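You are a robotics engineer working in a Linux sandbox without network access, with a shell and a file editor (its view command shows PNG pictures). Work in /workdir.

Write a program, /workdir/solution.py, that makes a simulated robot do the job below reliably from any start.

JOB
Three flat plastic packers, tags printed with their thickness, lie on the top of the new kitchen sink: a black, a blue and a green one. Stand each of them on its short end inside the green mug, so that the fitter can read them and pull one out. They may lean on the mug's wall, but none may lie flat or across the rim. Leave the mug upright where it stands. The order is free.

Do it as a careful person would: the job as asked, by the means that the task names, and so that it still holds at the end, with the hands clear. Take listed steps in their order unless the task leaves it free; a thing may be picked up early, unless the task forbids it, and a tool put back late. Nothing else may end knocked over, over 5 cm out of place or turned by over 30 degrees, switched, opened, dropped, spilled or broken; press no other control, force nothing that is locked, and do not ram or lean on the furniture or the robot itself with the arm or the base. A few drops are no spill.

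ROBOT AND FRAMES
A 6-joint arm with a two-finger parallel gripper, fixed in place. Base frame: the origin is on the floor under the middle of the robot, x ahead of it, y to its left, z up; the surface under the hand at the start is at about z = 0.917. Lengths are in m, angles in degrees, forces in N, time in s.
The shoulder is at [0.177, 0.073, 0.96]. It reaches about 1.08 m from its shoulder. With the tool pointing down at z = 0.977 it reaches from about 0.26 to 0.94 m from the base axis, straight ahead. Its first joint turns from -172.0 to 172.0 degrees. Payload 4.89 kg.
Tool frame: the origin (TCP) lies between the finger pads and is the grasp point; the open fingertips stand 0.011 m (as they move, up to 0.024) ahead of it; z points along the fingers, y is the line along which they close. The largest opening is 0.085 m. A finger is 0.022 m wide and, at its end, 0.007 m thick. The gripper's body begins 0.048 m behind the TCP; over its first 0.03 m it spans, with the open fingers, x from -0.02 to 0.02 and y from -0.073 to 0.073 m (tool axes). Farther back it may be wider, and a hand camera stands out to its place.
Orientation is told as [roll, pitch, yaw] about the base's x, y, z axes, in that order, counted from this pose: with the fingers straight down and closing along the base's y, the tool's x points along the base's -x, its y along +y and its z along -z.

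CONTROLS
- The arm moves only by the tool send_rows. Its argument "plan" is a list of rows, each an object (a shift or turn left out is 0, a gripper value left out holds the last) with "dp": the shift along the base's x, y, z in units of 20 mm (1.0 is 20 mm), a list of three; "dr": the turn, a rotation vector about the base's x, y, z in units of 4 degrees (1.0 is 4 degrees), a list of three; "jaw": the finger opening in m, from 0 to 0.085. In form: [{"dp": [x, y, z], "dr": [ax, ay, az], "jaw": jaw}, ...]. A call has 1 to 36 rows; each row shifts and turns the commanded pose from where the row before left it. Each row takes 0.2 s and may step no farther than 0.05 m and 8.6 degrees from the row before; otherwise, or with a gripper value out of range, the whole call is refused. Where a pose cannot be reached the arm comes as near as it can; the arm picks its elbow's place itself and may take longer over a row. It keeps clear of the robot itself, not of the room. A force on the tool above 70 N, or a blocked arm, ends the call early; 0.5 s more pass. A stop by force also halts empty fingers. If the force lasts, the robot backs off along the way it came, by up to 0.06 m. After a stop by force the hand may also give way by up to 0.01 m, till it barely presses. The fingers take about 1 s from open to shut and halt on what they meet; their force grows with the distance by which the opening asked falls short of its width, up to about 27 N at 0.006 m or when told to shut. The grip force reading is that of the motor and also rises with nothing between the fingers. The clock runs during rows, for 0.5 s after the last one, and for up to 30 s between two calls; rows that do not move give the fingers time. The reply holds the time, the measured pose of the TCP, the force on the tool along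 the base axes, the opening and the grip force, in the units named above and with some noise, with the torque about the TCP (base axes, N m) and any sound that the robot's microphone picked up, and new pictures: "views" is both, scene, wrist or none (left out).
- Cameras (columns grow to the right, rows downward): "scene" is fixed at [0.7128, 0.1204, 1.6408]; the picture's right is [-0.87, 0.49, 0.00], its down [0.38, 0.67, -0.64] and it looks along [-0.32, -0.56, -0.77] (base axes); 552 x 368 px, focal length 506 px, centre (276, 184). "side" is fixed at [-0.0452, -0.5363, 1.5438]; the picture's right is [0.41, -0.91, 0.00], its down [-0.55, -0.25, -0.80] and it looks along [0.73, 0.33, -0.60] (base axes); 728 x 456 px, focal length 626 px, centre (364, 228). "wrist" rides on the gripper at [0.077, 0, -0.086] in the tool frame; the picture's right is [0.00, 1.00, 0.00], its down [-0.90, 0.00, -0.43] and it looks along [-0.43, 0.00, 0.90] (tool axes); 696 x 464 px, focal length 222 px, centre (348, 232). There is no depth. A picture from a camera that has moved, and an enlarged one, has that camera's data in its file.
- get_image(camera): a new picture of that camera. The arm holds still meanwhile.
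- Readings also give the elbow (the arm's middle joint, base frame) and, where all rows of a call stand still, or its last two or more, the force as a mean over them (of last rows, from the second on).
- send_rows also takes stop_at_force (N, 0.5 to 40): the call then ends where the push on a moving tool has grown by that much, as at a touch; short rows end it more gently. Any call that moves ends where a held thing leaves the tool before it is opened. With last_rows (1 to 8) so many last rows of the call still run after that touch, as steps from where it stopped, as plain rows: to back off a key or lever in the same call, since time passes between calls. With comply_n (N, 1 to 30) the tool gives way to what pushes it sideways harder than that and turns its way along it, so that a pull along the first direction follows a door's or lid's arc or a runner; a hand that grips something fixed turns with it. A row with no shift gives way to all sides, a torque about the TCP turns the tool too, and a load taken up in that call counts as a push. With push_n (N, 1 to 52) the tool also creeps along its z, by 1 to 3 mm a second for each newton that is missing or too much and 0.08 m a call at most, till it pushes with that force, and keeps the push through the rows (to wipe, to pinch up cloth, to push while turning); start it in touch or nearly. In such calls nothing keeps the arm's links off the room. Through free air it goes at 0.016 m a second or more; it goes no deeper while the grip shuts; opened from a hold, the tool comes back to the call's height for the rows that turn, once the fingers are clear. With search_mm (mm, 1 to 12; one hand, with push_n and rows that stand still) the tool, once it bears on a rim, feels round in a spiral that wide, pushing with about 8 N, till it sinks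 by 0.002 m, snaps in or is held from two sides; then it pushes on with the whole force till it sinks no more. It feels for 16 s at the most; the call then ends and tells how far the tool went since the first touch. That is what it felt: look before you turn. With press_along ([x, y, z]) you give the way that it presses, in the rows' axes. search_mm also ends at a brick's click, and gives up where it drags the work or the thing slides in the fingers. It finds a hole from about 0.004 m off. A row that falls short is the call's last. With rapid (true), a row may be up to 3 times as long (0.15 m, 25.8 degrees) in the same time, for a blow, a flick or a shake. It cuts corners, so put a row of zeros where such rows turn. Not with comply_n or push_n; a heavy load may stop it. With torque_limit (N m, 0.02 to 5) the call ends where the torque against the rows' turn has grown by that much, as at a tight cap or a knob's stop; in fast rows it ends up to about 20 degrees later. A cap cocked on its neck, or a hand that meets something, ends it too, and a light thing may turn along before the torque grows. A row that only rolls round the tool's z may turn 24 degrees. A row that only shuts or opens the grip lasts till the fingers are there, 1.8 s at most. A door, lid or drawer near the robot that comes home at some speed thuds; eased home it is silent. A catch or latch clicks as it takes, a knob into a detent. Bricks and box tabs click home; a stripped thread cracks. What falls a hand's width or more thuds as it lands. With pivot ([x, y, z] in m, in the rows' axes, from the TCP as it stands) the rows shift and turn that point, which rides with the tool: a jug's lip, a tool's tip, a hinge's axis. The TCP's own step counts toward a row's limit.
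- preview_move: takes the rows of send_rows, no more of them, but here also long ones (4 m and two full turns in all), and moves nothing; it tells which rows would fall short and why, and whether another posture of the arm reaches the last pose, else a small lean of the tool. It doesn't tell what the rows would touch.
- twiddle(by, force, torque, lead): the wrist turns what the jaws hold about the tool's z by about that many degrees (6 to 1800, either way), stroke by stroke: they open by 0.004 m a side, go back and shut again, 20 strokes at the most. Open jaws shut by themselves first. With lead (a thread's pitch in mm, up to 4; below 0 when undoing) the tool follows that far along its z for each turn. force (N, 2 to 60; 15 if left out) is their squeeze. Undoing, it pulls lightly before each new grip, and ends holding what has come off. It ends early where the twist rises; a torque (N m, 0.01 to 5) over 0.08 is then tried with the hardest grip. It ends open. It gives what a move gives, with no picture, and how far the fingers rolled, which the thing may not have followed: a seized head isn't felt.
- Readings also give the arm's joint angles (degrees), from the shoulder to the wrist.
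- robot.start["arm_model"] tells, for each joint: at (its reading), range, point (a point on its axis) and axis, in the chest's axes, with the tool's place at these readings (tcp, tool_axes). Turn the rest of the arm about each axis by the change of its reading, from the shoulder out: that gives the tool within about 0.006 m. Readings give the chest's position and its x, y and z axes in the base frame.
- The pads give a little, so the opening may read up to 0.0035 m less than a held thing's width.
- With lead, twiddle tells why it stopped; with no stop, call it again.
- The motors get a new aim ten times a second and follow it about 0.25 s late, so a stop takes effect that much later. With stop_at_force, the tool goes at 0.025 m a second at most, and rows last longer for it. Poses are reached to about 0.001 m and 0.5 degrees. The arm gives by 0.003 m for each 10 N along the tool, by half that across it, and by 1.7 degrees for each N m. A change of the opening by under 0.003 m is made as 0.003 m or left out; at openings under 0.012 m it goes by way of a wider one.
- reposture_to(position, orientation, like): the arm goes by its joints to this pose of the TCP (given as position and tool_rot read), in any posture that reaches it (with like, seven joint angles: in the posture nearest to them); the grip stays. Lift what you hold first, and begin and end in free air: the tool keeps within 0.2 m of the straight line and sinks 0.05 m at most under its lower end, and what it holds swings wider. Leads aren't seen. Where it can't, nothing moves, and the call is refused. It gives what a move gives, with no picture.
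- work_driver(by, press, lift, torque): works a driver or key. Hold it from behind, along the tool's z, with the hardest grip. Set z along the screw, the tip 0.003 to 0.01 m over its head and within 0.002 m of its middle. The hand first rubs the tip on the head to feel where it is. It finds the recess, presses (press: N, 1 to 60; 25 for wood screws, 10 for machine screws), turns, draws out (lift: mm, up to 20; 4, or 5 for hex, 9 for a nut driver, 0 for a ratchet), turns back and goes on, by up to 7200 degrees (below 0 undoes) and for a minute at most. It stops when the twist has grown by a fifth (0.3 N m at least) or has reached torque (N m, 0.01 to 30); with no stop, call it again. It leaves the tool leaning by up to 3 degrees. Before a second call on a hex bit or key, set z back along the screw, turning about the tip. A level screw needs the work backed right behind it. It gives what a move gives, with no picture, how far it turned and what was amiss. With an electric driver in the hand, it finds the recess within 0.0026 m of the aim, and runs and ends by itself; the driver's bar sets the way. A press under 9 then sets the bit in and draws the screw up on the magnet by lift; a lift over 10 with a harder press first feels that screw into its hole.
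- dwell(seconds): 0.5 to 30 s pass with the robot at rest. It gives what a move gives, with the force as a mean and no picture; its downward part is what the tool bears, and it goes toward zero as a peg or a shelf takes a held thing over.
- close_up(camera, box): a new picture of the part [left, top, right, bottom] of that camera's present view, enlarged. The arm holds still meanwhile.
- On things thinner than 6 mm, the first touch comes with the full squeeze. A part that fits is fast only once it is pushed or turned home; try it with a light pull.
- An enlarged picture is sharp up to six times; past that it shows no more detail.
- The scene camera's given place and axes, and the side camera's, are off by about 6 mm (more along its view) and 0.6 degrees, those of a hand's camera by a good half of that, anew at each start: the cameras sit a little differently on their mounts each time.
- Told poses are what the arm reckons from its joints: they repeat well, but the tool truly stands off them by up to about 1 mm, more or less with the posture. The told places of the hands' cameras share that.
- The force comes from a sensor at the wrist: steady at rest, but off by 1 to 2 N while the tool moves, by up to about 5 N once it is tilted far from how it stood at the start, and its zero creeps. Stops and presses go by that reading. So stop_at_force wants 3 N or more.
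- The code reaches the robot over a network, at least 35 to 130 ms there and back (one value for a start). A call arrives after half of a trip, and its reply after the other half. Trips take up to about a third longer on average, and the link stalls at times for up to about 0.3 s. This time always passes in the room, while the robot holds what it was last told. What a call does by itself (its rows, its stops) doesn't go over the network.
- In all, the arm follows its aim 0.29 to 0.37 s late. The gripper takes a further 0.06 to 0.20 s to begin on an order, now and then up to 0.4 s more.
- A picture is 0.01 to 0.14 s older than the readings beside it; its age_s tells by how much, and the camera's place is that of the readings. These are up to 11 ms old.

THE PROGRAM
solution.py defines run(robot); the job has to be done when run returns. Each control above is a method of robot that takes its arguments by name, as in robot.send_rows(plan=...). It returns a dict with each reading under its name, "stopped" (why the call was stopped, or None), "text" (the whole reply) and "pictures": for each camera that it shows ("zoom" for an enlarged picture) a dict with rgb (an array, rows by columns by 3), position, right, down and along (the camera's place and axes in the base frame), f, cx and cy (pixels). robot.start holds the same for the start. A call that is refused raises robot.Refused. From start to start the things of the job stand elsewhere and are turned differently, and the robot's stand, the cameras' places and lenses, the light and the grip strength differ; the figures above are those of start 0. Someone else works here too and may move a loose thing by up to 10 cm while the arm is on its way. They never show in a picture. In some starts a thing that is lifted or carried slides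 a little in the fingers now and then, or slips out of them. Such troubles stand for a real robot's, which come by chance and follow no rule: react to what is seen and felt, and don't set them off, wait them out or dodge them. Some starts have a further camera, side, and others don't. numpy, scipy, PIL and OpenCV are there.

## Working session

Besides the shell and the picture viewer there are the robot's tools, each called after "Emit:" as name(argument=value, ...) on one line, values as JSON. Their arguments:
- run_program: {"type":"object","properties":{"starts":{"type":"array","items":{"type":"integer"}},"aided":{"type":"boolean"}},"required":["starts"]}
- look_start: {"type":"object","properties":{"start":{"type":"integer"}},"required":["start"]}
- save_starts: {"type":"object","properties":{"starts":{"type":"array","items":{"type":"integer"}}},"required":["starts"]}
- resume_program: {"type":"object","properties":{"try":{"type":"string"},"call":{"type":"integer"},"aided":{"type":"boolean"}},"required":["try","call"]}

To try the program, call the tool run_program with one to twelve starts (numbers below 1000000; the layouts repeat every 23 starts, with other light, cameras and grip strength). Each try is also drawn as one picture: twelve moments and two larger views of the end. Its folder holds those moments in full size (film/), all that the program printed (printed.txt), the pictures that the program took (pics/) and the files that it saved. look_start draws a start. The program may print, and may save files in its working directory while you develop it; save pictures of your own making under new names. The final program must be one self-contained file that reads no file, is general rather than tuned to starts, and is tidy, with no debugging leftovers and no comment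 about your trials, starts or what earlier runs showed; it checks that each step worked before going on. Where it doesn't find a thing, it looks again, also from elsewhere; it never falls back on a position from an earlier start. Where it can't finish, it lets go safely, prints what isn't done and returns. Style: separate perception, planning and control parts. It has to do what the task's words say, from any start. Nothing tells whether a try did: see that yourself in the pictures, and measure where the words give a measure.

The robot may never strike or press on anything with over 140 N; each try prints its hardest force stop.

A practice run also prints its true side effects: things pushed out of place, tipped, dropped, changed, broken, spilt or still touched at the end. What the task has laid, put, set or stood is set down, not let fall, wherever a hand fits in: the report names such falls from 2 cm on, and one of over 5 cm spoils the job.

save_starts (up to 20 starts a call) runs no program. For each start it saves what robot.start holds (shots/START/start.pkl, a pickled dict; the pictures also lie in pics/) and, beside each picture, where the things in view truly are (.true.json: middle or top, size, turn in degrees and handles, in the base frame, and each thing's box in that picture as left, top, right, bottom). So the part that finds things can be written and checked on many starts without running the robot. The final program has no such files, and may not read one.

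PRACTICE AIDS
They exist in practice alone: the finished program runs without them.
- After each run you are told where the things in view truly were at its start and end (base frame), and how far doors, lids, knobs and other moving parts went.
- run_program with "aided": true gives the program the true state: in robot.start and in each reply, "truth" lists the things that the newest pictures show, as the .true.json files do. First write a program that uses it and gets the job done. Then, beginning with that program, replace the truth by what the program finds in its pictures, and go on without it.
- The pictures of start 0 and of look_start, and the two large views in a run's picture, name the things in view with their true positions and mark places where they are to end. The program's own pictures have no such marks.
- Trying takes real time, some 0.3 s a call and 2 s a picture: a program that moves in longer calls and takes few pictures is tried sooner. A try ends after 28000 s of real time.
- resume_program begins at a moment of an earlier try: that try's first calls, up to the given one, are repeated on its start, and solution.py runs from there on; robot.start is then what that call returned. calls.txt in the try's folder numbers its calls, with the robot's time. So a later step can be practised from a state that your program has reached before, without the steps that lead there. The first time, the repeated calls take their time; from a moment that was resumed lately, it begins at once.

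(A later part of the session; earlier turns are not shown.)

```bash
cd /workdir && cat src/b_see.py
```

```text
# =============================================================================
# Perception
# =============================================================================

# The gripper's right half in the wrist picture, in focal lengths from the centre.
GRIPPER_ON_PACKER = np.array([[0.00, 0.68], [0.14, 0.68], [0.12, 0.47], [0.09, 0.27], [0.09, 0.10],
                              [0.20, 0.10], [0.31, 0.31], [0.52, 0.34], [1.50, 1.06]])
GRIPPER_OPEN = np.array([[0.00, 0.68], [0.38, 0.68], [0.43, 0.61], [0.31, 0.31], [0.31, 0.13],
                         [0.43, 0.13], [0.63, 0.38], [0.97, 0.47], [1.58, 1.06]])

# How far the wrist camera may sit from its told place (shift, then turn in radians).
MOUNT_SPREAD = np.array([0.003, 0.003, 0.004, 0.007, 0.007, 0.007])

# How far a fit may stray: the arguments of each kind's `changed`, then a relative stretch.
SPREADS = {Packer: [0.01, 0.01, 10.0, 0.02], Upright: [0.01, 0.01, 10.0, 5.0, 0.003],
           Hold: [0.01, 0.002, 0.0007, 10.0, 5.0, 0.003], Mug: [0.01, 0.01, 0.003]}

# The share of a thing's outline that has to show: to follow it, to suspect it, to be sure of it.
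KNOWN_SHARE, ROUGH_SHARE, SURE_SHARE = 0.6, 0.72, 0.85


@dataclass(frozen=True)
class Camera:
    position: np.ndarray
    axes: np.ndarray        # right, down, along
    focal: float
    centre: np.ndarray

    @classmethod
    def of(cls, picture):
        axes = unit(np.array([picture["right"], picture["down"], picture["along"]], float)).T
        centre = np.array([picture["cx"], picture["cy"]]) - 0.5
        return cls(np.array(picture["position"], float), axes, picture["f"], centre)

    def corrected(self, mount):
        return replace(self, position=self.position + self.axes @ mount[:3],
                       axes=self.axes @ Rotation.from_rotvec(mount[3:]).as_matrix())

    def in_frame(self, position, axes):
        return replace(self, position=(self.position - position) @ axes, axes=axes.T @ self.axes)

    def project(self, points):
        local = (points - self.position) @ self.axes
        return self.centre + self.focal * local[..., :2] / np.maximum(local[..., 2:], 1e-3)


class View:
    """A picture with its camera. With an opening, the gripper's part of it is left out."""

    def __init__(self, picture, camera, opening=None):
        self.camera = camera
        self.rgb = cv2.GaussianBlur(np.asarray(picture["rgb"], np.float32), (0, 0), 0.7)
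        self.clear = np.zeros(self.rgb.shape[:2], np.float32)
        self.clear[2:-2, 2:-2] = 1.0
        if opening is not None:
            part = (opening - WIDTH) / (FULL_OPENING - WIDTH)
            half = GRIPPER_ON_PACKER + part * (GRIPPER_OPEN - GRIPPER_ON_PACKER)
            polygon = camera.centre + camera.focal * np.vstack([half[::-1] * [-1, 1], half])
            cv2.fillPoly(self.clear, [np.round(polygon).astype(np.int32)], 0.0)

    def without(self, points):
        """The view with the hull of these points of the room left out."""
        view = copy.copy(self)
        if np.all((points - self.camera.position) @ self.camera.axes[:, 2] > 0.01):
            hull = cv2.convexHull(np.round(self.camera.project(points)).astype(np.int32))
            view.clear = cv2.fillConvexPoly(self.clear.copy(), hull, 0.0)
        return view

    @staticmethod
    def sample(image, pixels):
        grid = np.clip(pixels, -9, 9999).astype(np.float32).reshape(len(pixels), -1, 2)
        values = cv2.remap(image, grid, None, cv2.INTER_LINEAR)
        return values.reshape(pixels.shape[:-1] + image.shape[2:])

    def at(self, points):
        """The colours at points of the room, and whether each point is in clear view."""
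        pixels = self.camera.project(points)
        return self.sample(self.rgb, pixels), self.sample(self.clear, pixels) > 0.99


def likeness(rgb, colour):
    """A measure of the colour that is about 1 higher on the plastic than on pale ground."""
    red, green, blue = np.moveaxis(rgb, -1, 0)
    if colour == "black":
        return -np.log(rgb.max(-1) + 8) - likeness(rgb, "green") - likeness(rgb, "blue")
    own, rest, most = (green, blue, 1.0) if colour == "green" else (blue, green, 2.0)
    return np.clip((own - np.maximum(red, rest)) / (own + 12) / 0.28, 0, most)


def otherness(rgb, colour, shade):
    """How far colours are from all shades of a thing; linear where two colours blend."""
    if colour == "black":
        return np.maximum(rgb.max(-1) - shade.max(), 0)
    return np.linalg.norm(np.cross(rgb, unit(shade)), axis=-1)


# --- Rough search -----------------------------------------------------------

def level_grid(middle, radius, cell):
    steps = np.arange(-round(radius / cell), round(radius / cell) + 1) * cell
    x, y = np.meshgrid(steps, steps)
    return middle + np.stack([x, y, np.zeros_like(x)], axis=-1)


def peaks(score, spacing, least, count=5):
    """Rows and columns of the highest local maxima."""
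    tops = np.argwhere((score == ndimage.maximum_filter(score, spacing)) & (score > least))
    return [tuple(top) for top in sorted(tops, key=lambda top: -score[tuple(top)])[:count]]


def bar_score(measure, clear):
    """How well a packer, laid along the rows of a map with 2 mm cells, stands out at each cell."""
    def zone(x, y, size):
        total, share = (np.roll(cv2.blur(layer, size), (-y, -x), (0, 1))
                        for layer in (measure, clear))
        return np.where(share > 0.7, total / np.maximum(share, 0.7), np.nan)

    contrasts = [zone(x, side * 4, (15, 5)) - zone(x, side * 11, (15, 3))
                 for x in (-16, 0, 16) for side in (-1, 1)]
    contrasts += 2 * [zone(end * 22, 0, (5, 11)) - zone(end * 29, 0, (3, 11)) for end in (-1, 1)]
    contrasts = np.clip(contrasts, -1, 1.1)
    return np.nansum(contrasts, 0) / (np.isfinite(contrasts).sum(0) + 2)


def packer_candidates(view, colour, middle, radius):
    """Rough places for a packer within `radius` of `middle`, the best first."""
    grid = level_grid(middle, radius + LENGTH * 0.7, 0.002)
    rgb, clear = view.at(grid + THICKNESS[colour] / 2 * UP)
    layers = np.dstack([likeness(rgb, colour) * clear, clear]).astype(np.float32)
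    size, azimuths, scores = grid.shape[:2], np.arange(0, 180, 7.5), []
    for azimuth in azimuths:
        turn = cv2.getRotationMatrix2D((size[0] // 2, size[1] // 2), azimuth, 1.0)
        score = bar_score(*cv2.split(cv2.warpAffine(layers, turn, size)))
        scores.append(cv2.warpAffine(score, turn, size, flags=cv2.WARP_INVERSE_MAP | cv2.INTER_LINEAR))
    toward = view.camera.position - grid
    steep = level_distance(toward) < 2 * toward[..., 2]
    best = np.max(scores, 0) * steep * (level_distance(grid, middle) < radius)
    return [Packer(colour, grid[top], azimuths[np.argmax([score[top] for score in scores])])
            for top in peaks(best, 21, 0.3)]


def upright_candidates(view, colour, middle, radius):
    """Rough places for a packer that does not lie flat."""
    grid = level_grid(middle, radius, 0.005)
    measure = np.where(view.clear, likeness(view.rgb, colour), np.nan).astype(np.float32)
    inside = np.array([[x, y, 0.0] for x in (-0.04, -0.02, 0.02, 0.04) for y in (-0.007, 0.007)])
    pairs = np.vstack([np.stack([inside, inside * [1, 3.3, 1]], 1),
                       np.stack([inside, inside * [1.5, 1, 1]], 1)[[0, 1, -2, -1]]])
    shapes = [Upright(colour, np.zeros(3), azimuth, height)
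              for height in (WIDTH, LENGTH) for azimuth in np.arange(0.0, 180.0, 12.0)]
    scores = []
    for shape in shapes:
        points = grid[:, :, None, None] + shape.centre + pairs @ shape.axes.T
        contrasts = view.sample(measure, view.camera.project(points)) @ [1, -1]
        scores.append(np.nansum(np.clip(contrasts, -1, 1.1), -1) / len(pairs))
    return [replace(shapes[np.argmax([score[top] for score in scores])], base=grid[top])
            for top in peaks(np.max(scores, 0), 5, 0.3)]


def mug_candidates(view, middle, radius):
    """Rough places for the mug: green all over the near wall, and none around that."""
    grid = level_grid(middle, radius, 0.005)
    toward = view.camera.position - grid
    facing = np.degrees(np.arctan2(toward[..., 1], toward[..., 0]))

    def greenness(spots):
        points = np.stack([grid + reach * heading(facing + turn) + height * UP
                           for turn, reach, height in spots], axis=2)
        rgb, clear = view.at(points)
        return (likeness(rgb, "green") * clear).sum(-1), clear.sum(-1)

    wall, on_wall = greenness([(turn, MUG_OUTER, height) for turn in (-55, -25, 0, 25, 55)
                               for height in (0.012, 0.035, 0.06, 0.085)])
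    outside = MUG_OUTER + 0.011
    around, on_around = greenness(
        [(turn, outside, height) for turn in (-80, 80) for height in (0.02, 0.05, 0.08)]
        + [(turn, reach, height) for turn in (-35, 0, 35)
           for reach, height in ((outside, 0.0), (MUG_OUTER / 2, MUG_HEIGHT))])
    score = wall / (on_wall + 3) - 0.7 * around / (on_around + 1)
    score *= level_distance(toward) > 0.45 * toward[..., 2]
    return [Mug(grid[top]) for top in peaks(score, 11, 0.4)]


# --- Fitting outlines -------------------------------------------------------

@dataclass
class Outline:
    """Points in view on a thing's silhouette, in its own frame, and the edges found for them.

    Parts 0 and 1 are the two long sides. Parts 2 and 3 are a packer's ends, the
    forward one first, or the mug's lip and base.
    """
    points: np.ndarray
    parts: np.ndarray
    pixels: np.ndarray
    normals: np.ndarray
    found: np.ndarray
    support: np.ndarray = None      # for each part, how many edges agree with the fitted thing

    def misfit(self, camera, thing, stretch=0.0):
        """Pixels by which the thing would stand out beyond each found edge."""
        model = camera.project(thing.centre + (1 + stretch) * self.points @ thing.axes.T)
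        return ((model - self.pixels) * self.normals).sum(1)[self.found]

    def confirms(self, share, least):
        """Whether enough of the outline agrees to fix the thing's place."""
        return (self.support.sum() >= max(least, share * len(self.points))
                and self.support[:2].max() >= 6 and self.support[2:].max() >= 4)


def mug_silhouette(eye):
    facing = azimuth_of(eye)
    span = np.degrees(np.arccos(min(1.0, MUG_OUTER / level_distance(eye))))
    for part, side in enumerate((-1, 1)):
        for height in np.linspace(0.012, MUG_HEIGHT - 0.006, 12):
            radius = MUG_BASE + MUG_FLARE * height
            yield (part, radius * heading(facing + side * span) + height * UP, UP,
                   radius * heading(facing) + height * UP)
    for part, radius, height in ((2, MUG_LIP, MUG_HEIGHT), (3, MUG_BASE, MUG_CHAMFER)):
        for turn in facing + span * np.linspace(-0.75, 0.75, 14):
            yield (part, radius * heading(turn) + height * UP, heading(turn + 90),
                   MUG_OUTER * heading(turn) + MUG_HEIGHT / 2 * UP)


def packer_silhouette(eye, thickness):
    sides = ((90, WIDTH, LENGTH, 16), (270, WIDTH, LENGTH, 16), (0, LENGTH, WIDTH, 8),
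             (180, LENGTH, WIDTH, 8))
    for part, (azimuth, across, along, count) in enumerate(sides):
        outward, tangent = heading(azimuth), heading(azimuth + 90)
        level = (0.0 if (eye @ outward > across / 2) == (eye[2] > 0) else thickness) * UP
        for step in np.linspace(0.004 - along / 2, along / 2 - 0.004, count):
            yield part, outward * across / 2 + tangent * step + level, tangent, level


def trace(view, thing, reach):
    """Look for the thing's edges within `reach` pixels of where they are expected."""
    eye = (view.camera.position - thing.centre) @ thing.axes
    rows = (mug_silhouette(eye) if isinstance(thing, Mug)
            else packer_silhouette(eye, THICKNESS[thing.colour]))
    parts, points, tangents, inside = map(np.array, zip(*rows))
    here, ahead, inner = (view.camera.project(thing.centre + local @ thing.axes.T)
                          for local in (points, points + 0.001 * tangents, inside))
    normals = unit((ahead - here)[:, ::-1] * [1, -1] + 1e-9)
    normals *= np.sign(((here - inner) * normals).sum(1, keepdims=True))

    step, width = 0.5, 8
    offsets = np.arange(-round(reach / step) - width // 2, round(reach / step) + width // 2 + 1) * step
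    pixels = here[:, None] + offsets[:, None] * normals[:, None]
    clear = view.sample(view.clear, pixels) > 0.99
    seen = clear[:, np.abs(offsets) <= 3].all(1)
    shade = np.median(view.sample(view.rgb, here + (inner - here) / 4)[seen | ~seen.any()], 0) + 1
    profile = otherness(view.sample(view.rgb, pixels), thing.colour, shade)

    low, high = profile[:, :-width], profile[:, width:]
    rise = (high - low) / (low + 0.1 * shade.max() + 6) * clear[:, width:]
    first = rise.argmax(1)
    for _ in range(2):
        window = np.take_along_axis(profile, first[:, None] + np.arange(width + 1), 1)
        slopes = np.maximum(np.diff(window), 0) ** 2
        middle = first + (slopes * (np.arange(width) + 0.5)).sum(1) / (slopes.sum(1) + 1e-6)
        first = np.clip(np.round(middle - width / 2).astype(int), 0, low.shape[1] - 1)
    edges = here + (offsets[0] + middle * step)[:, None] * normals
    return Outline(points[seen], parts[seen], edges[seen], normals[seen], rise.max(1)[seen] > 0.3)


def fit(view, guess, slack):
    """Adjust a guess, good to `slack` metres, to the edges in view. Gives it with its outline."""
    spread = np.array(SPREADS[type(guess)])

    def misfit(change):
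        *shift, stretch = change * spread
        return outline.misfit(view.camera, guess.changed(*shift), stretch)

    thing, change = guess, np.zeros(len(spread))
    reach = view.camera.focal * slack / np.linalg.norm(guess.centre - view.camera.position)
    for pixels, loss in ((max(reach, 3.0), "soft_l1"), (max(reach / 2, 3.0), "cauchy"), (2.0, "cauchy")):
        outline = trace(view, thing, pixels)
        change = least_squares(lambda c: np.append(misfit(c), c), change, loss=loss,
                               f_scale=0.7, max_nfev=20).x
        thing = guess.changed(*(change * spread)[:-1])
    outline.support = np.bincount(outline.parts[outline.found][np.abs(misfit(change)) < 1.5], minlength=4)
    return thing, outline


def best_fit(view, guesses, share):
    """The guess that fits best and shows that share of its outline, with the outline, or None."""
    fits = [fit(view, guess, 0.008) for guess in guesses]
    fits = [(thing, outline) for thing, outline in fits if outline.confirms(share, 28)
            and (isinstance(thing, Mug) or outline.support[:2].min() >= 6)]
    return max(fits, key=lambda pair: pair[1].support.sum(), default=None)


def search(view, name, middle, radius, share):
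    """The mug or a flat packer within `radius` of `middle`, with its outline, or None."""
    guesses = (mug_candidates(view, middle, radius) if name == MUG
               else packer_candidates(view, name, middle, radius))
    return best_fit(view, guesses, share)


def hull_of(thing, margin):
    """Points whose hull holds a packer, or the mug's body with whatever stands in it."""
    if isinstance(thing, Mug):
        ring = (MUG_OUTER + margin) * heading(np.arange(0.0, 360.0, 20.0))
        return thing.centre + np.vstack([ring, ring + (MUG_FLOOR + LENGTH) * UP])
    signs = np.array([[x, y, z] for x in (-1, 1) for y in (-1, 1) for z in (0, 1)])
    half = [LENGTH / 2 + margin, WIDTH / 2 + margin, THICKNESS[thing.colour]]
    return thing.centre + (signs * half) @ thing.axes.T


def carve_handle(view, mug):
    """The mug with only those handle azimuths that agree with the view."""
    bow = np.stack([mug.centre + reach * heading(mug.handle + turn) + height * UP
                    for turn in (-5, -2, 2, 5) for reach in (0.066, 0.072)
                    for height in (0.048, 0.058)], axis=1)
    rgb, clear = view.without(hull_of(mug, 0.002)).at(bow)
    green = clear & (likeness(rgb, "green") > 0.3)
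    possible = (green | ~clear).any(1)
    shown = mug.handle[green.sum(1) >= 6]
    if len(shown):
        possible &= np.abs(wrap(mug.handle[:, None] - shown)).min(1) < 15
    return replace(mug, handle=mug.handle[possible]) if possible.any() else Mug(mug.centre)


def measure_hold(view, hold):
    """How the packer lies in the fingers now, or None. The view's camera is in the tool frame."""
    for pivot in (0, -6, 6, -12, 12, -18, -24, -31, -38, -46, -54):
        for slide in (0.0, 0.007, 0.014):
            found, outline = fit(view, hold.changed(slide, 0.0, 0.0, pivot, 0.0), 0.004)
            if outline.confirms(0.65, 20) and outline.support[2] >= 6 and outline.support[3] >= 3:
                return found
    return None


def shows_in_mug(view, mug, colour):
    """Whether a strip of that colour stands in the mug and hides a part of its far rim."""
    far = azimuth_of(mug.centre - view.camera.position)
    wall = mug.centre + MUG_INNER * heading(far + np.arange(-75.0, 76.0, 5.0))
    rgb, clear = view.at(wall[:, None] + np.outer(MUG_HEIGHT + np.linspace(-0.016, 0.001, 14), UP))
    strips = ndimage.uniform_filter1d(rgb[:, :8].mean(1), 3, axis=0) + 1
    white = strips[strips.min(1).argmax()] / 200
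    shows = {name: likeness(strips / white, name) > least
             for name, least in (("green", 0.5), ("blue", 0.85))}
    light = (rgb / white).min(2).max(1)
    shows["black"] = (light < 0.6 * light.max()) & ~shows["green"] & ~shows["blue"]
    return clear.mean() > 0.9 and ndimage.binary_erosion(shows[colour], np.ones(7)).any()


# --- The things' places over time -------------------------------------------

class Scene:
    """The things on the worktop as last seen, and the true mount of the wrist camera."""

    def __init__(self, start):
        self.wrist = Camera.of(start["pictures"]["wrist"]).in_frame(*read_frame(start))
        self.mount = np.zeros(6)
        self.worktop = WORKTOP
        self.middle = at_height(start["position"], WORKTOP)
        self.things = {}
        self.sightings = {}
        self.calibrated = False

    @property
    def mug(self):
        return self.things.get(MUG)

    def packers(self, but=None):
        return [thing for name, thing in self.things.items() if name not in (MUG, but)]

    def centre_on_packers(self):
        if self.packers():
            self.middle = np.mean([packer.centre for packer in self.packers()], 0)

    def view(self, picture, opening):
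        return View(picture, Camera.of(picture).corrected(self.mount), opening)

    def hand_view(self, picture, opening):
        return View(picture, self.wrist.corrected(self.mount), opening)

    def glance(self, picture, names):
        """Rough places of the named things in a fixed camera's picture."""
        view = View(picture, Camera.of(picture))
        found = {name: search(view, name, self.middle, 0.55, ROUGH_SHARE) for name in names}
        return {name: pair[0] for name, pair in found.items() if pair is not None}

    def covered(self, packer):
        """Whether a packer that came later lies on this one."""
        names = [other.colour for other in self.packers()]
        return any(packer.gap_to(rim_of(other)).min() == 0
                   for other in self.packers()[names.index(packer.colour) + 1:])

    def observe(self, view, names):
        """Follow or find the named things in a wrist view. Gives the names of those that it shows."""
        shown = []
        for name in sorted(names, key=lambda name: name != MUG):
            beside = view if name == MUG or self.mug is None else view.without(hull_of(self.mug, 0.003))
            if self.follow(beside, name) or self.find(beside, name):
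                shown.append(name)
        if MUG in shown and self.calibrated:
            self.narrow_handle(view)
        return shown

    def without_packers(self, view, margin, but=None):
        for packer in self.packers(but):
            view = view.without(hull_of(packer, margin))
        return view

    def narrow_handle(self, view):
        self.things[MUG] = carve_handle(self.without_packers(view, 0.006), self.mug)

    def follow(self, view, name):
        """Refine a known thing's place, or forget it where it plainly is no more."""
        known = self.things.get(name)
        if known is None:
            return False
        slack = 0.005 if self.calibrated else 0.016
        share = KNOWN_SHARE if name in self.sightings or name == MUG else SURE_SHARE
        if name != MUG and self.covered(known):
            view = self.without_packers(view, 0.003, but=name)
        thing, outline = fit(view, known, slack)
        if outline.confirms(share, 20) and not thing.differs(known, 1.5 * slack, 12):
            eye = view.camera.position - thing.centre
            if name != MUG or not self.calibrated or (level_distance(eye) < 0.2 and eye[2] > 0.15):
                self.things[name] = thing
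            self.sightings.setdefault(name, []).append((view, outline))
            return True
        if len(outline.points) > 40 and outline.support.sum() < 20:
            self.forget(name)
        return False

    def find(self, view, name):
        found = search(view, name, self.middle, 0.4, ROUGH_SHARE if name == MUG else SURE_SHARE)
        if found is not None:
            self.forget(name)
            self.things[name], self.sightings[name] = found[0], [(view, found[1])]
        return found is not None

    def find_upright(self, view, colour):
        view = view.without(hull_of(self.mug, 0.003))
        found = best_fit(view, upright_candidates(view, colour, self.middle, 0.3), SURE_SHARE)
        return found and found[0]

    def forget(self, name):
        self.things.pop(name, None)
        self.sightings.pop(name, None)

    def calibrate(self):
        """Find the camera's mount from what was seen from several sides. Tells whether it could."""
        names = list(self.sightings)
        if sum(len(self.sightings[name]) - 1 for name in names) < 3:
            return False

        def unpack(x):
            things = {}
            for name, change in zip(names, x[8:].reshape(-1, 3) * [0.01, 0.01, 10.0]):
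                thing = self.things[name].changed(*change[:2 if name == MUG else 3])
                things[name] = replace(thing, centre=thing.centre + 0.0005 * x[6] * UP)
            return x[:6] * MOUNT_SPREAD, 0.3 * x[7], things

        def residuals(x):
            mount, blur, things = unpack(x)
            misfits = np.concatenate([outline.misfit(view.camera.corrected(mount), things[name]) + blur
                                      for name in names for view, outline in self.sightings[name]])
            return np.append(misfits / (1 + (misfits / 0.7) ** 2) ** 0.25, x)

        self.mount, _, self.things = unpack(least_squares(residuals, np.zeros(8 + 3 * len(names))).x)
        self.worktop = self.things[names[0]].centre[2]
        self.calibrated = True
        for view, _ in self.sightings.get(MUG, []):
            view.camera = view.camera.corrected(self.mount)
            self.narrow_handle(view)
        return True
```

```bash
cd /workdir && cat src/c_plan.py src/d_ctl.py
```

```text
# =============================================================================
# Planning
# =============================================================================

GRASP_TILT = 35.0       # of the hand at the pick; the packer then lies 55 degrees off the fingers
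GRASP_VARIANTS = ([(GRASP_TILT, skew) for skew in (0, 4, -4, 7, -7)]      # tilt and skew
                  + [(GRASP_TILT - 10, 0), (GRASP_TILT + 10, 0)])
APPROACH_OPENING = 0.038
RELEASE_OPENING = 0.034
DRAG_OPENING = 0.012
HOVER = 0.035           # of the fingertips over the worktop before a pick
FINGERTIP_CLEARANCE = 0.0014    # the fingertips advance as they shut
CARRY = 0.025           # of a carried packer over the worktop
ENTRY = 0.020           # of a packer's foot over the mug's rim
LEAST_GAP = 0.003
JOINT_MARGIN = 1.5

# Balls (x, y, z, radius) in the tool frame that cover fingers, gripper, camera and wrist.
HAND_BALLS = np.array(
    [[0, side * y, z, radius] for side in (-1, 1) for y, z, radius in
     [(0.025, 0.010, 0.013), (0.032, -0.015, 0.018), (0.045, -0.045, 0.024)]]
    + [[0, 0, -0.075, 0.040], [0, 0, -0.115, 0.045], [0, 0, -0.165, 0.048],
       [-0.050, 0, -0.105, 0.030], [0.085, 0, -0.100, 0.030]])
FINGER_BALLS, CAMERA_BALLS = [0, 3], [10]
WRIST_BEHIND_TCP, LINK_RADIUS = 0.242, 0.065


class ArmModel:
    """Forward and inverse kinematics from the joint axes that the robot tells."""

    def __init__(self, start):
        model = start["arm_model"]
        chest, origin = np.array(start["chest axes"]).T, np.array(start["chest position"])
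        self.limits = np.array(model["range"], float)
        self.moving = self.limits[:, 1] > self.limits[:, 0]
        self.limits = self.limits[self.moving]
        self.rest = np.array(model["at"], float)[self.moving]
        self.points = np.array(model["point"])[self.moving] @ chest.T + origin
        self.axes = unit(np.array(model["axis"])[self.moving] @ chest.T)
        self.cross = np.array([np.cross(np.eye(3), axis) for axis in self.axes])
        self.tcp, self.tool = read_frame(start)

    def joints_of(self, reply):
        return np.array(reply["joint angles"], float)[self.moving]

    def forward(self, joints):
        """The tool's position and axes, and each joint's point and axis."""
        turn, shift, points, axes = np.eye(3), np.zeros(3), [], []
        for point, axis, cross, angle in zip(self.points, self.axes, self.cross,
                                             np.radians(joints - self.rest)):
            points.append(turn @ point + shift)
            axes.append(turn @ axis)
            turn = turn @ (np.eye(3) + np.sin(angle) * cross + (1 - np.cos(angle)) * cross @ cross)
            shift = points[-1] - turn @ point
        return turn @ self.tcp + shift, turn @ self.tool, np.array(points), np.array(axes)

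    def inverse(self, pose, joints):
        """Joints near the given ones that reach the pose within their limits, or None."""
        wanted = pose.axes
        for _ in range(12):
            position, tool, points, axes = self.forward(joints)
            error = np.append(pose.position - position, np.cross(tool.T, wanted.T).sum(0) / 2)
            if np.abs(error).max() < 5e-4:
                inside = np.minimum(joints - self.limits[:, 0], self.limits[:, 1] - joints)
                regular = 20 < joints[2] and 25 < joints[4] < 155
                return joints if regular and inside.min() > JOINT_MARGIN else None
            jacobian = np.vstack([np.cross(axes, position - points).T, axes.T])
            step = np.degrees(np.linalg.lstsq(jacobian, error, rcond=None)[0])
            joints = joints + step / max(1.0, np.abs(step).max() / 20)
        return None

    def balls(self, joints):
        """Centres and radii of balls that cover the hand and the arm beyond the elbow."""
        position, tool, points, _ = self.forward(joints)
        chain = [points[2], points[3], points[4], position - WRIST_BEHIND_TCP * tool[:, 2]]
        links = np.vstack([np.linspace(a, b, count + 1)[1:]
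                           for a, b, count in zip(chain, chain[1:], (6, 2, 2))])
        return (np.vstack([position + HAND_BALLS[:, :3] @ tool.T, links]),
                np.append(HAND_BALLS[:, 3], np.full(len(links), LINK_RADIUS)))


def corner_distance(a, b):
    """Signed distance from the region where both a and b are negative."""
    return np.hypot(np.maximum(a, 0), np.maximum(b, 0)) + np.minimum(np.maximum(a, b), 0)


@dataclass
class Room:
    """What the arm has to keep clear of. The wall stands somewhere beyond `depth`."""
    worktop: float
    depth: float
    mug: Mug = None

    def gap_to_mug(self, centres, radii):
        if self.mug is None:
            return np.inf
        above = centres[:, 2] - self.worktop - MUG_HEIGHT
        body = corner_distance(level_distance(centres, self.mug.centre) - MUG_OUTER,
                               above - (LENGTH + MUG_FLOOR - MUG_HEIGHT))
        local = centres - self.mug.centre
        out, aside = (local @ heading(self.mug.handle + turn).T for turn in (0, 90))
        beyond = np.hypot(out - BOW_OUT, local[:, 2:] - BOW_UP) - BOW_RADIUS
        handle = np.hypot(np.maximum(beyond, 0), aside).min(1) - BOW_TUBE
        return (np.minimum(body, handle) - radii).min()

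    def gap_to_furniture(self, centres, radii):
        out = level_distance(centres)
        cabinet = corner_distance(CABINET_RANGE - out, self.worktop + HEADROOM - centres[:, 2])
        worktop = centres[:, 2] - self.worktop
        worktop[FINGER_BALLS] = np.inf
        return (np.minimum(np.minimum(cabinet, worktop), self.depth - out) - radii).min()


def glide(start, goal, pivot=np.zeros(3), step=0.025, turn=6.5):
    """Evenly spaced poses after `start` up to `goal`; the tool point `pivot` goes straight."""
    first, last = start.to_base(pivot), goal.to_base(pivot)
    swing = np.array([goal.azimuth - start.azimuth, goal.tilt - start.tilt])
    count = int(np.ceil(max(np.linalg.norm(last - first) / step, np.linalg.norm(swing) / turn, 1)))
    return [Pose.placing(pivot, first + (last - first) * part,
                         start.azimuth + swing[0] * part, start.tilt + swing[1] * part)
            for part in np.arange(1, count + 1) / count]


def through(start, *stops):
    path = []
    for stop in stops:
        leg = glide(path[-1] if path else start, stop)
        if not path or len(leg) > 1 or np.linalg.norm(stop.position - path[-1].position) > 1e-4:
            path += leg
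    return path


def windings(azimuth, near):
    """The two unwrapped values of an azimuth that lie nearest to another."""
    short = wrap(azimuth - near)
    return near + short, near + short - np.copysign(360.0, short)


@dataclass
class Route:
    path: list
    joints: np.ndarray      # at the end
    gap: float              # least clearance on the way

    @property
    def cost(self):
        return len(self.path) / 40 + 40 * max(0.0, 0.025 - self.gap)


@dataclass
class Grasp:
    pose: Pose              # with the open fingertips on the worktop
    route: Route            # to the hover above it
    room: float             # beside the fingertips
    cost: float


@dataclass
class Drag:
    route: Route            # to the hover above the first pose
    poses: list             # with the fingertips on the packer's face


@dataclass
class Slot:
    """Where a packer's back stands in the mug, on the line from its axis to the far wall."""
    foot: float
    lean: float


SLOTS = [Slot(0.012, 7), Slot(0.000, 10), Slot(-0.012, 14)]


class Planner:
    def __init__(self, model, room):
        self.model, self.room = model, room

    def check(self, path, joints, hold=None, into_mug=False):
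        """The path as a route, or None if it is out of reach or comes too near something."""
        gaps = [self.gap(joints, hold, into_mug)]
        for pose in path:
            joints = self.model.inverse(pose, joints)
            if joints is None:
                return None
            gaps.append(self.gap(joints, hold, into_mug))
            if gaps[-1] < min(LEAST_GAP, gaps[-2] - 0.001):
                return None
        leaving = int(np.argmax(np.diff(gaps + [-1.0]) < 0))
        return Route(path, joints, min(gaps[leaving:])) if gaps[-1] > LEAST_GAP else None

    def gap(self, joints, hold, into_mug):
        centres, radii = self.model.balls(joints)
        gap = self.room.gap_to_furniture(centres, radii)
        if into_mug:
            centres, radii = centres[CAMERA_BALLS], radii[CAMERA_BALLS]
        elif hold is not None:
            position, tool = self.model.forward(joints)[:2]
            centres = np.vstack([centres, position + rim_of(hold) @ tool.T])
            radii = np.append(radii, np.zeros(len(centres) - len(radii)))
        return min(gap, self.room.gap_to_mug(centres, radii))

    def best(self, paths, joints, hold=None):
        """The cheapest of the paths that can be taken; they are tried until one is ample."""
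        routes = []
        for path in paths:
            route = self.check(path, joints, hold)
            if route is not None:
                routes.append(route)
                if route.gap > (0.012 if hold is None else 0.006):
                    break
        return min(routes, key=lambda route: route.cost, default=None)

    def travel(self, start, joints, goal):
        """A route for the empty hand: straight, else over the mug, else by way of the robot."""
        heights = [self.room.worktop + 0.07, self.room.worktop + 0.145]
        if self.room.mug is None:
            heights.reverse()

        def moved(pose, height, reach=np.inf):
            scale = min(1.0, reach / level_distance(pose.position))
            return replace(pose, position=at_height(pose.position * scale, height))

        def paths(end):
            z0, z1 = start.position[2], end.position[2]
            if min(z0, z1) >= heights[0] or (abs(end.azimuth - start.azimuth) < 15 and
                                             level_distance(start.position, end.position) < 0.03):
                yield through(start, end)
            for height in heights:
                yield through(start, moved(start, max(z0, height)), moved(end, max(z1, height)), end)
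            for reach in (0.55, 0.45):
                for height in heights:
                    h0, h1 = max(z0, height), max(z1, height)
                    yield through(start, moved(start, h0), moved(start, h0, reach),
                                  moved(end, h1, reach), moved(end, h1), end)

        for azimuth in windings(goal.azimuth, start.azimuth):
            end = replace(goal, azimuth=azimuth)
            if self.wrist_allows(start, joints, end):
                route = self.best(paths(end), joints)
                if route is not None:
                    return route
        return None

    def wrist_allows(self, start, joints, end):
        """A quick test that the last joint does not clearly run out of turn."""
        sweep = wrap(azimuth_of(end.position) - azimuth_of(start.position))
        return abs(joints[-1] + sweep - (end.azimuth - start.azimuth)) < 215

    def look(self, start, joints, target, sides, tilt, height, ahead=0.03):
        """A route to a view of `target` from the first of the camera sides that works.

        Sides count from the robot's side. The tool stays `ahead` short of the target.
        """
        for side in sides:
            azimuth = azimuth_of(target) + 180 + side
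            for back in (0.0, 0.04, 0.08, 0.12, 0.18):
                spot = target - ahead * heading(azimuth) - back * heading(azimuth_of(target))
                goal = Pose(at_height(spot, self.room.worktop + height), azimuth, tilt)
                route = self.travel(start, joints, goal)
                if route is not None:
                    return route
        return None

    def grasp(self, start, joints, packer, others, middle, ends):
        """The best way to pinch the packer with its free end toward one of `ends`, or None."""
        found = []
        for toward in ends:
            for tilt, skew in GRASP_VARIANTS:
                pose = grasp_pose(packer, toward, tilt, skew)
                route = self.travel(start, joints, pose.shifted(HOVER * UP))
                if route is None:
                    continue
                pose = replace(pose, azimuth=route.path[-1].azimuth)
                descent = self.check(glide(route.path[-1], pose, step=0.012), route.joints)
                if descent is None:
                    continue
                room = finger_room(pose, others)
                cost = route.cost + descent.cost + abs(skew) / 5 + abs(tilt - GRASP_TILT) / 8
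                cost += 600 * max(0.0, 0.006 - room) + 10 * level_distance(pose.position, middle)
                found.append(Grasp(pose, route, room, cost))
                break
        return min(found, key=lambda grasp: grasp.cost, default=None)

    def drag(self, start, joints, packer, others, middle):
        """A way to slide the packer under the fingertips to a more open place, or None."""
        goal = open_place(packer, others, self.room.mug, middle)
        tip = fingertip_edge(DRAG_OPENING) * [0, 0, 1] + THICKNESS[packer.colour] * UP
        inward = np.sign((middle - packer.centre) @ packer.axes[:, 0])
        for along in inward * np.array([0.0, 0.02, 0.035]):
            for side in sorted((0, 90, 180, 270), key=lambda side: abs(
                    wrap(packer.azimuth + side - start.azimuth))):
                first, last = (Pose.placing(tip, place.centre + along * place.axes[:, 0],
                                            place.azimuth + side, 0.0) for place in (packer, goal))
                route = self.travel(start, joints, first.shifted(HOVER * UP))
                if route is not None:
                    poses = [first] + glide(first, last, step=0.005, turn=3.0)
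                    if self.check(poses, route.joints) is not None:
                        return Drag(route, poses)
        return None

    def carry(self, start, joints, hold, middle, facing):
        """A route that keeps the packer low, hangs it foot down over `middle`, and leads on to the mug."""
        mug, top = self.room.mug, self.room.worktop
        away = unit(at_height(middle - mug.centre, 0))
        nearest = max(level_distance(middle, mug.centre), 0.14)

        def low(pose):
            return pose.shifted(max(0.0, top + CARRY - pose.to_base(rim_of(hold))[:, 2].min()) * UP)

        def paths(azimuth):
            for back in (0.0, 0.04, 0.08):
                spot = at_height(mug.centre + (nearest + back) * away, top + CARRY)
                begun = start.azimuth + np.clip(azimuth - start.azimuth, -35, 35)
                over = Pose.placing(hold.centre, spot, begun, min(start.tilt, 0.0))
                turned = Pose.placing(hold.centre, spot, azimuth, over.tilt)
                hung = Pose.placing(hold.centre, spot, azimuth, -hold.angle)
                for rise in (0.0, 0.04, 0.09):
                    path = [start]
                    for stop in (start, over, turned):
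                        path += glide(path[-1], low(stop).shifted(rise * UP), hold.centre)
                    path += glide(path[-1], low(hung), hold.centre)
                    yield [low(pose) for pose in path[1:]]

        for side in (0, -20, 20, -40, 40):
            for azimuth in windings(facing + side, start.azimuth):
                if self.wrist_allows(start, joints, Pose(mug.centre, azimuth, 0.0)):
                    route = self.best(paths(azimuth), joints, hold)
                    if route is not None and self.bring(route.path[-1], route.joints, hold, facing):
                        return route
        return None

    def bring(self, start, joints, hold, facing):
        """A route for the hanging packer to a place just over the mug from where it can be lowered."""
        mug = self.room.mug
        for side in (0, -12, 12, -25, 25, -40, 40):
            azimuth = windings(facing + side, start.azimuth)[0]
            goal = entry_pose(hold, mug, azimuth)
            foot = at_height(start.to_base(hold.foot), goal.to_base(hold.foot)[2])
            risen = Pose.placing(hold.foot, foot, start.azimuth, goal.tilt)
            route = self.best([through(start, risen, goal)], joints, hold)
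            lowering = insertion(hold, mug, azimuth, SLOTS[0], np.linspace(0.1, 0.0, 5))
            if route is not None and self.check(lowering, route.joints, into_mug=True):
                return route
        return None

    def put_down(self, start, joints, hold, place):
        """A route that brings the packer back over `place`, as nearly flat as the hand allows."""
        spot = at_height(place, self.room.worktop + CARRY + LENGTH / 2)
        back = Pose.placing(hold.centre, spot, start.azimuth, start.tilt)
        level = replace(back, position=at_height(back.position, max(back.position[2], start.position[2])))
        paths = []
        for side in (0, 45, -45, 90, -90):
            flat = Pose.placing(hold.centre, spot, start.azimuth + side, min(90 - hold.angle, 45.0))
            path = through(start, level, back)
            paths.append(path + glide(path[-1], flat, hold.centre))
        return self.best(paths, joints, hold)


def expected_hold(packer, pose):
    """The hold that a pinch at this pose gives."""
    return Hold(packer.colour, (packer.centre - pose.position) @ pose.axes, 90 - pose.tilt,
                wrap(packer.azimuth - pose.azimuth, 180))


def grasp_pose(packer, toward, tilt, skew=0.0):
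    """The open fingertips astride one end of a packer whose free end lies `toward`."""
    spot = packer.centre - (LENGTH / 2 - GRASP_INSET) * heading(toward)
    return Pose.placing(fingertip_edge(APPROACH_OPENING), spot, toward + skew, tilt)


def finger_room(pose, others):
    """Least distance between other packers and the spots where the fingertips come down."""
    edge = pose.to_base(fingertip_edge(APPROACH_OPENING))
    spots = np.array([edge + along * heading(pose.azimuth) + side * across * heading(pose.azimuth + 90)
                      for along in (-0.004, 0.008) for side in (-1, 1)
                      for across in (WIDTH / 2, APPROACH_OPENING / 2 + FINGER_THICKNESS)])
    return min((other.gap_to(spots).min() for other in others), default=1.0)


def open_place(packer, others, mug, middle):
    """A place near the packer's that is toward `middle`, clear of other things, and crosswise."""
    def cost(place):
        points = rim_of(place)
        gap = min([other.gap_to(points).min() for other in others]
                  + [level_distance(points, mug.centre).min() - 2 * MUG_OUTER])
        radial = abs(wrap(place.azimuth - azimuth_of(place.centre), 180))
        return (level_distance(points, middle).max() + 3 * max(0.0, 0.015 - gap)
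                + 0.002 * max(0.0, 20 - radial) + 0.0003 * abs(place.azimuth - packer.azimuth))

    inward = azimuth_of(middle - packer.centre)
    return min((packer.changed(*reach * heading(inward + aside)[:2], turn)
                for reach in (0.025, 0.04, 0.06) for aside in (-60, -30, 0, 30, 60)
                for turn in (-25, 0, 25)), key=cost)


def entry_pose(hold, mug, azimuth):
    """The packer hanging plumb over the mug's axis."""
    return Pose.placing(hold.foot, mug.centre + (MUG_HEIGHT + ENTRY) * UP, azimuth, -hold.angle)


def insertion(hold, mug, azimuth, slot, heights):
    """Poses with the packer's foot at the given heights over the mug's floor, on its way to a slot."""
    depth = MUG_HEIGHT - MUG_FLOOR
    poses = []
    for height in heights:
        beyond = slot.foot + np.clip(height, 0, depth) * np.tan(np.radians(slot.lean))
        lean = slot.lean * np.clip((depth + ENTRY - height) / 0.05, 0, 1)
        spot = mug.centre + (MUG_FLOOR + height) * UP - beyond * heading(azimuth)
        poses.append(Pose.placing(hold.foot, spot, azimuth, lean - hold.angle))
    return poses


# =============================================================================
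# Control
# =============================================================================

ROW_SHIFT, ROW_TURN, MAX_ROWS = 0.020, 4.0, 36
TOUCH_FORCE, DRAG_FORCE = 4.0, 6.0
GRIP = WIDTH - 0.008        # the opening to ask for a firm pinch


class Hand:
    """Moves the tool and keeps the latest readings."""

    def __init__(self, robot):
        self.robot, self.reply = robot, robot.start
        self.model = ArmModel(robot.start)

    @property
    def pose(self):
        return Pose.read(self.reply)

    @property
    def joints(self):
        return self.model.joints_of(self.reply)

    @property
    def opening(self):
        return self.reply["gripper_width"]

    @property
    def holding(self):
        return abs(self.opening - WIDTH) < 0.003 and self.reply["grasp_force"] > 8

    def follow(self, path, opening=None, **options):
        """Go through the poses. Tells whether the last one was reached without a stop."""
        for first in range(0, len(path), MAX_ROWS - 1):
            leg = path[first:first + MAX_ROWS - 1]
            self.reply = self.robot.send_rows(plan=self.rows(leg, opening), **options)
            if self.reply["stopped"] or not self.is_at(leg[-1]):
                return False
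        return True

    def rows(self, path, opening):
        position, axes = read_frame(self.reply)
        rows = []
        for pose in path + path[-1:]:
            shift = pose.position - position
            turn = Rotation.from_matrix(pose.axes @ axes.T).as_rotvec(degrees=True)
            parts = int(np.ceil(max(np.linalg.norm(shift) / 0.048, np.linalg.norm(turn) / 8.4, 1)))
            rows += [{"dp": (shift / parts / ROW_SHIFT).tolist(), "dr": (turn / parts / ROW_TURN).tolist()}
                     for _ in range(parts)]
            position, axes = pose.position, pose.axes
        if opening is not None:
            rows[0]["jaw"] = opening
        return rows[:MAX_ROWS]

    def is_at(self, pose):
        position, axes = read_frame(self.reply)
        turn = Rotation.from_matrix(pose.axes @ axes.T).magnitude()
        return np.linalg.norm(pose.position - position) < 0.004 and turn < np.radians(2.5)

    def move(self, goal, step=0.015, **options):
        """A short straight move, by `step` in each row."""
        start = self.pose
        goal = replace(goal, azimuth=start.azimuth + wrap(goal.azimuth - start.azimuth))
        return self.follow(glide(start, goal, step=step, turn=400 * step), **options)

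    def feel(self, goal, step):
        """A slow straight move that ends at a touch. Tells whether there was one."""
        self.move(goal, step, stop_at_force=TOUCH_FORCE)
        return bool(self.reply["stopped"])

    def set_jaws(self, opening):
        self.reply = self.robot.send_rows(plan=[{"jaw": opening}])

    def rest(self):
        self.reply = self.robot.dwell(seconds=0.5)

    def picture(self, camera):
        return self.robot.get_image(camera=camera)["pictures"][camera]
```

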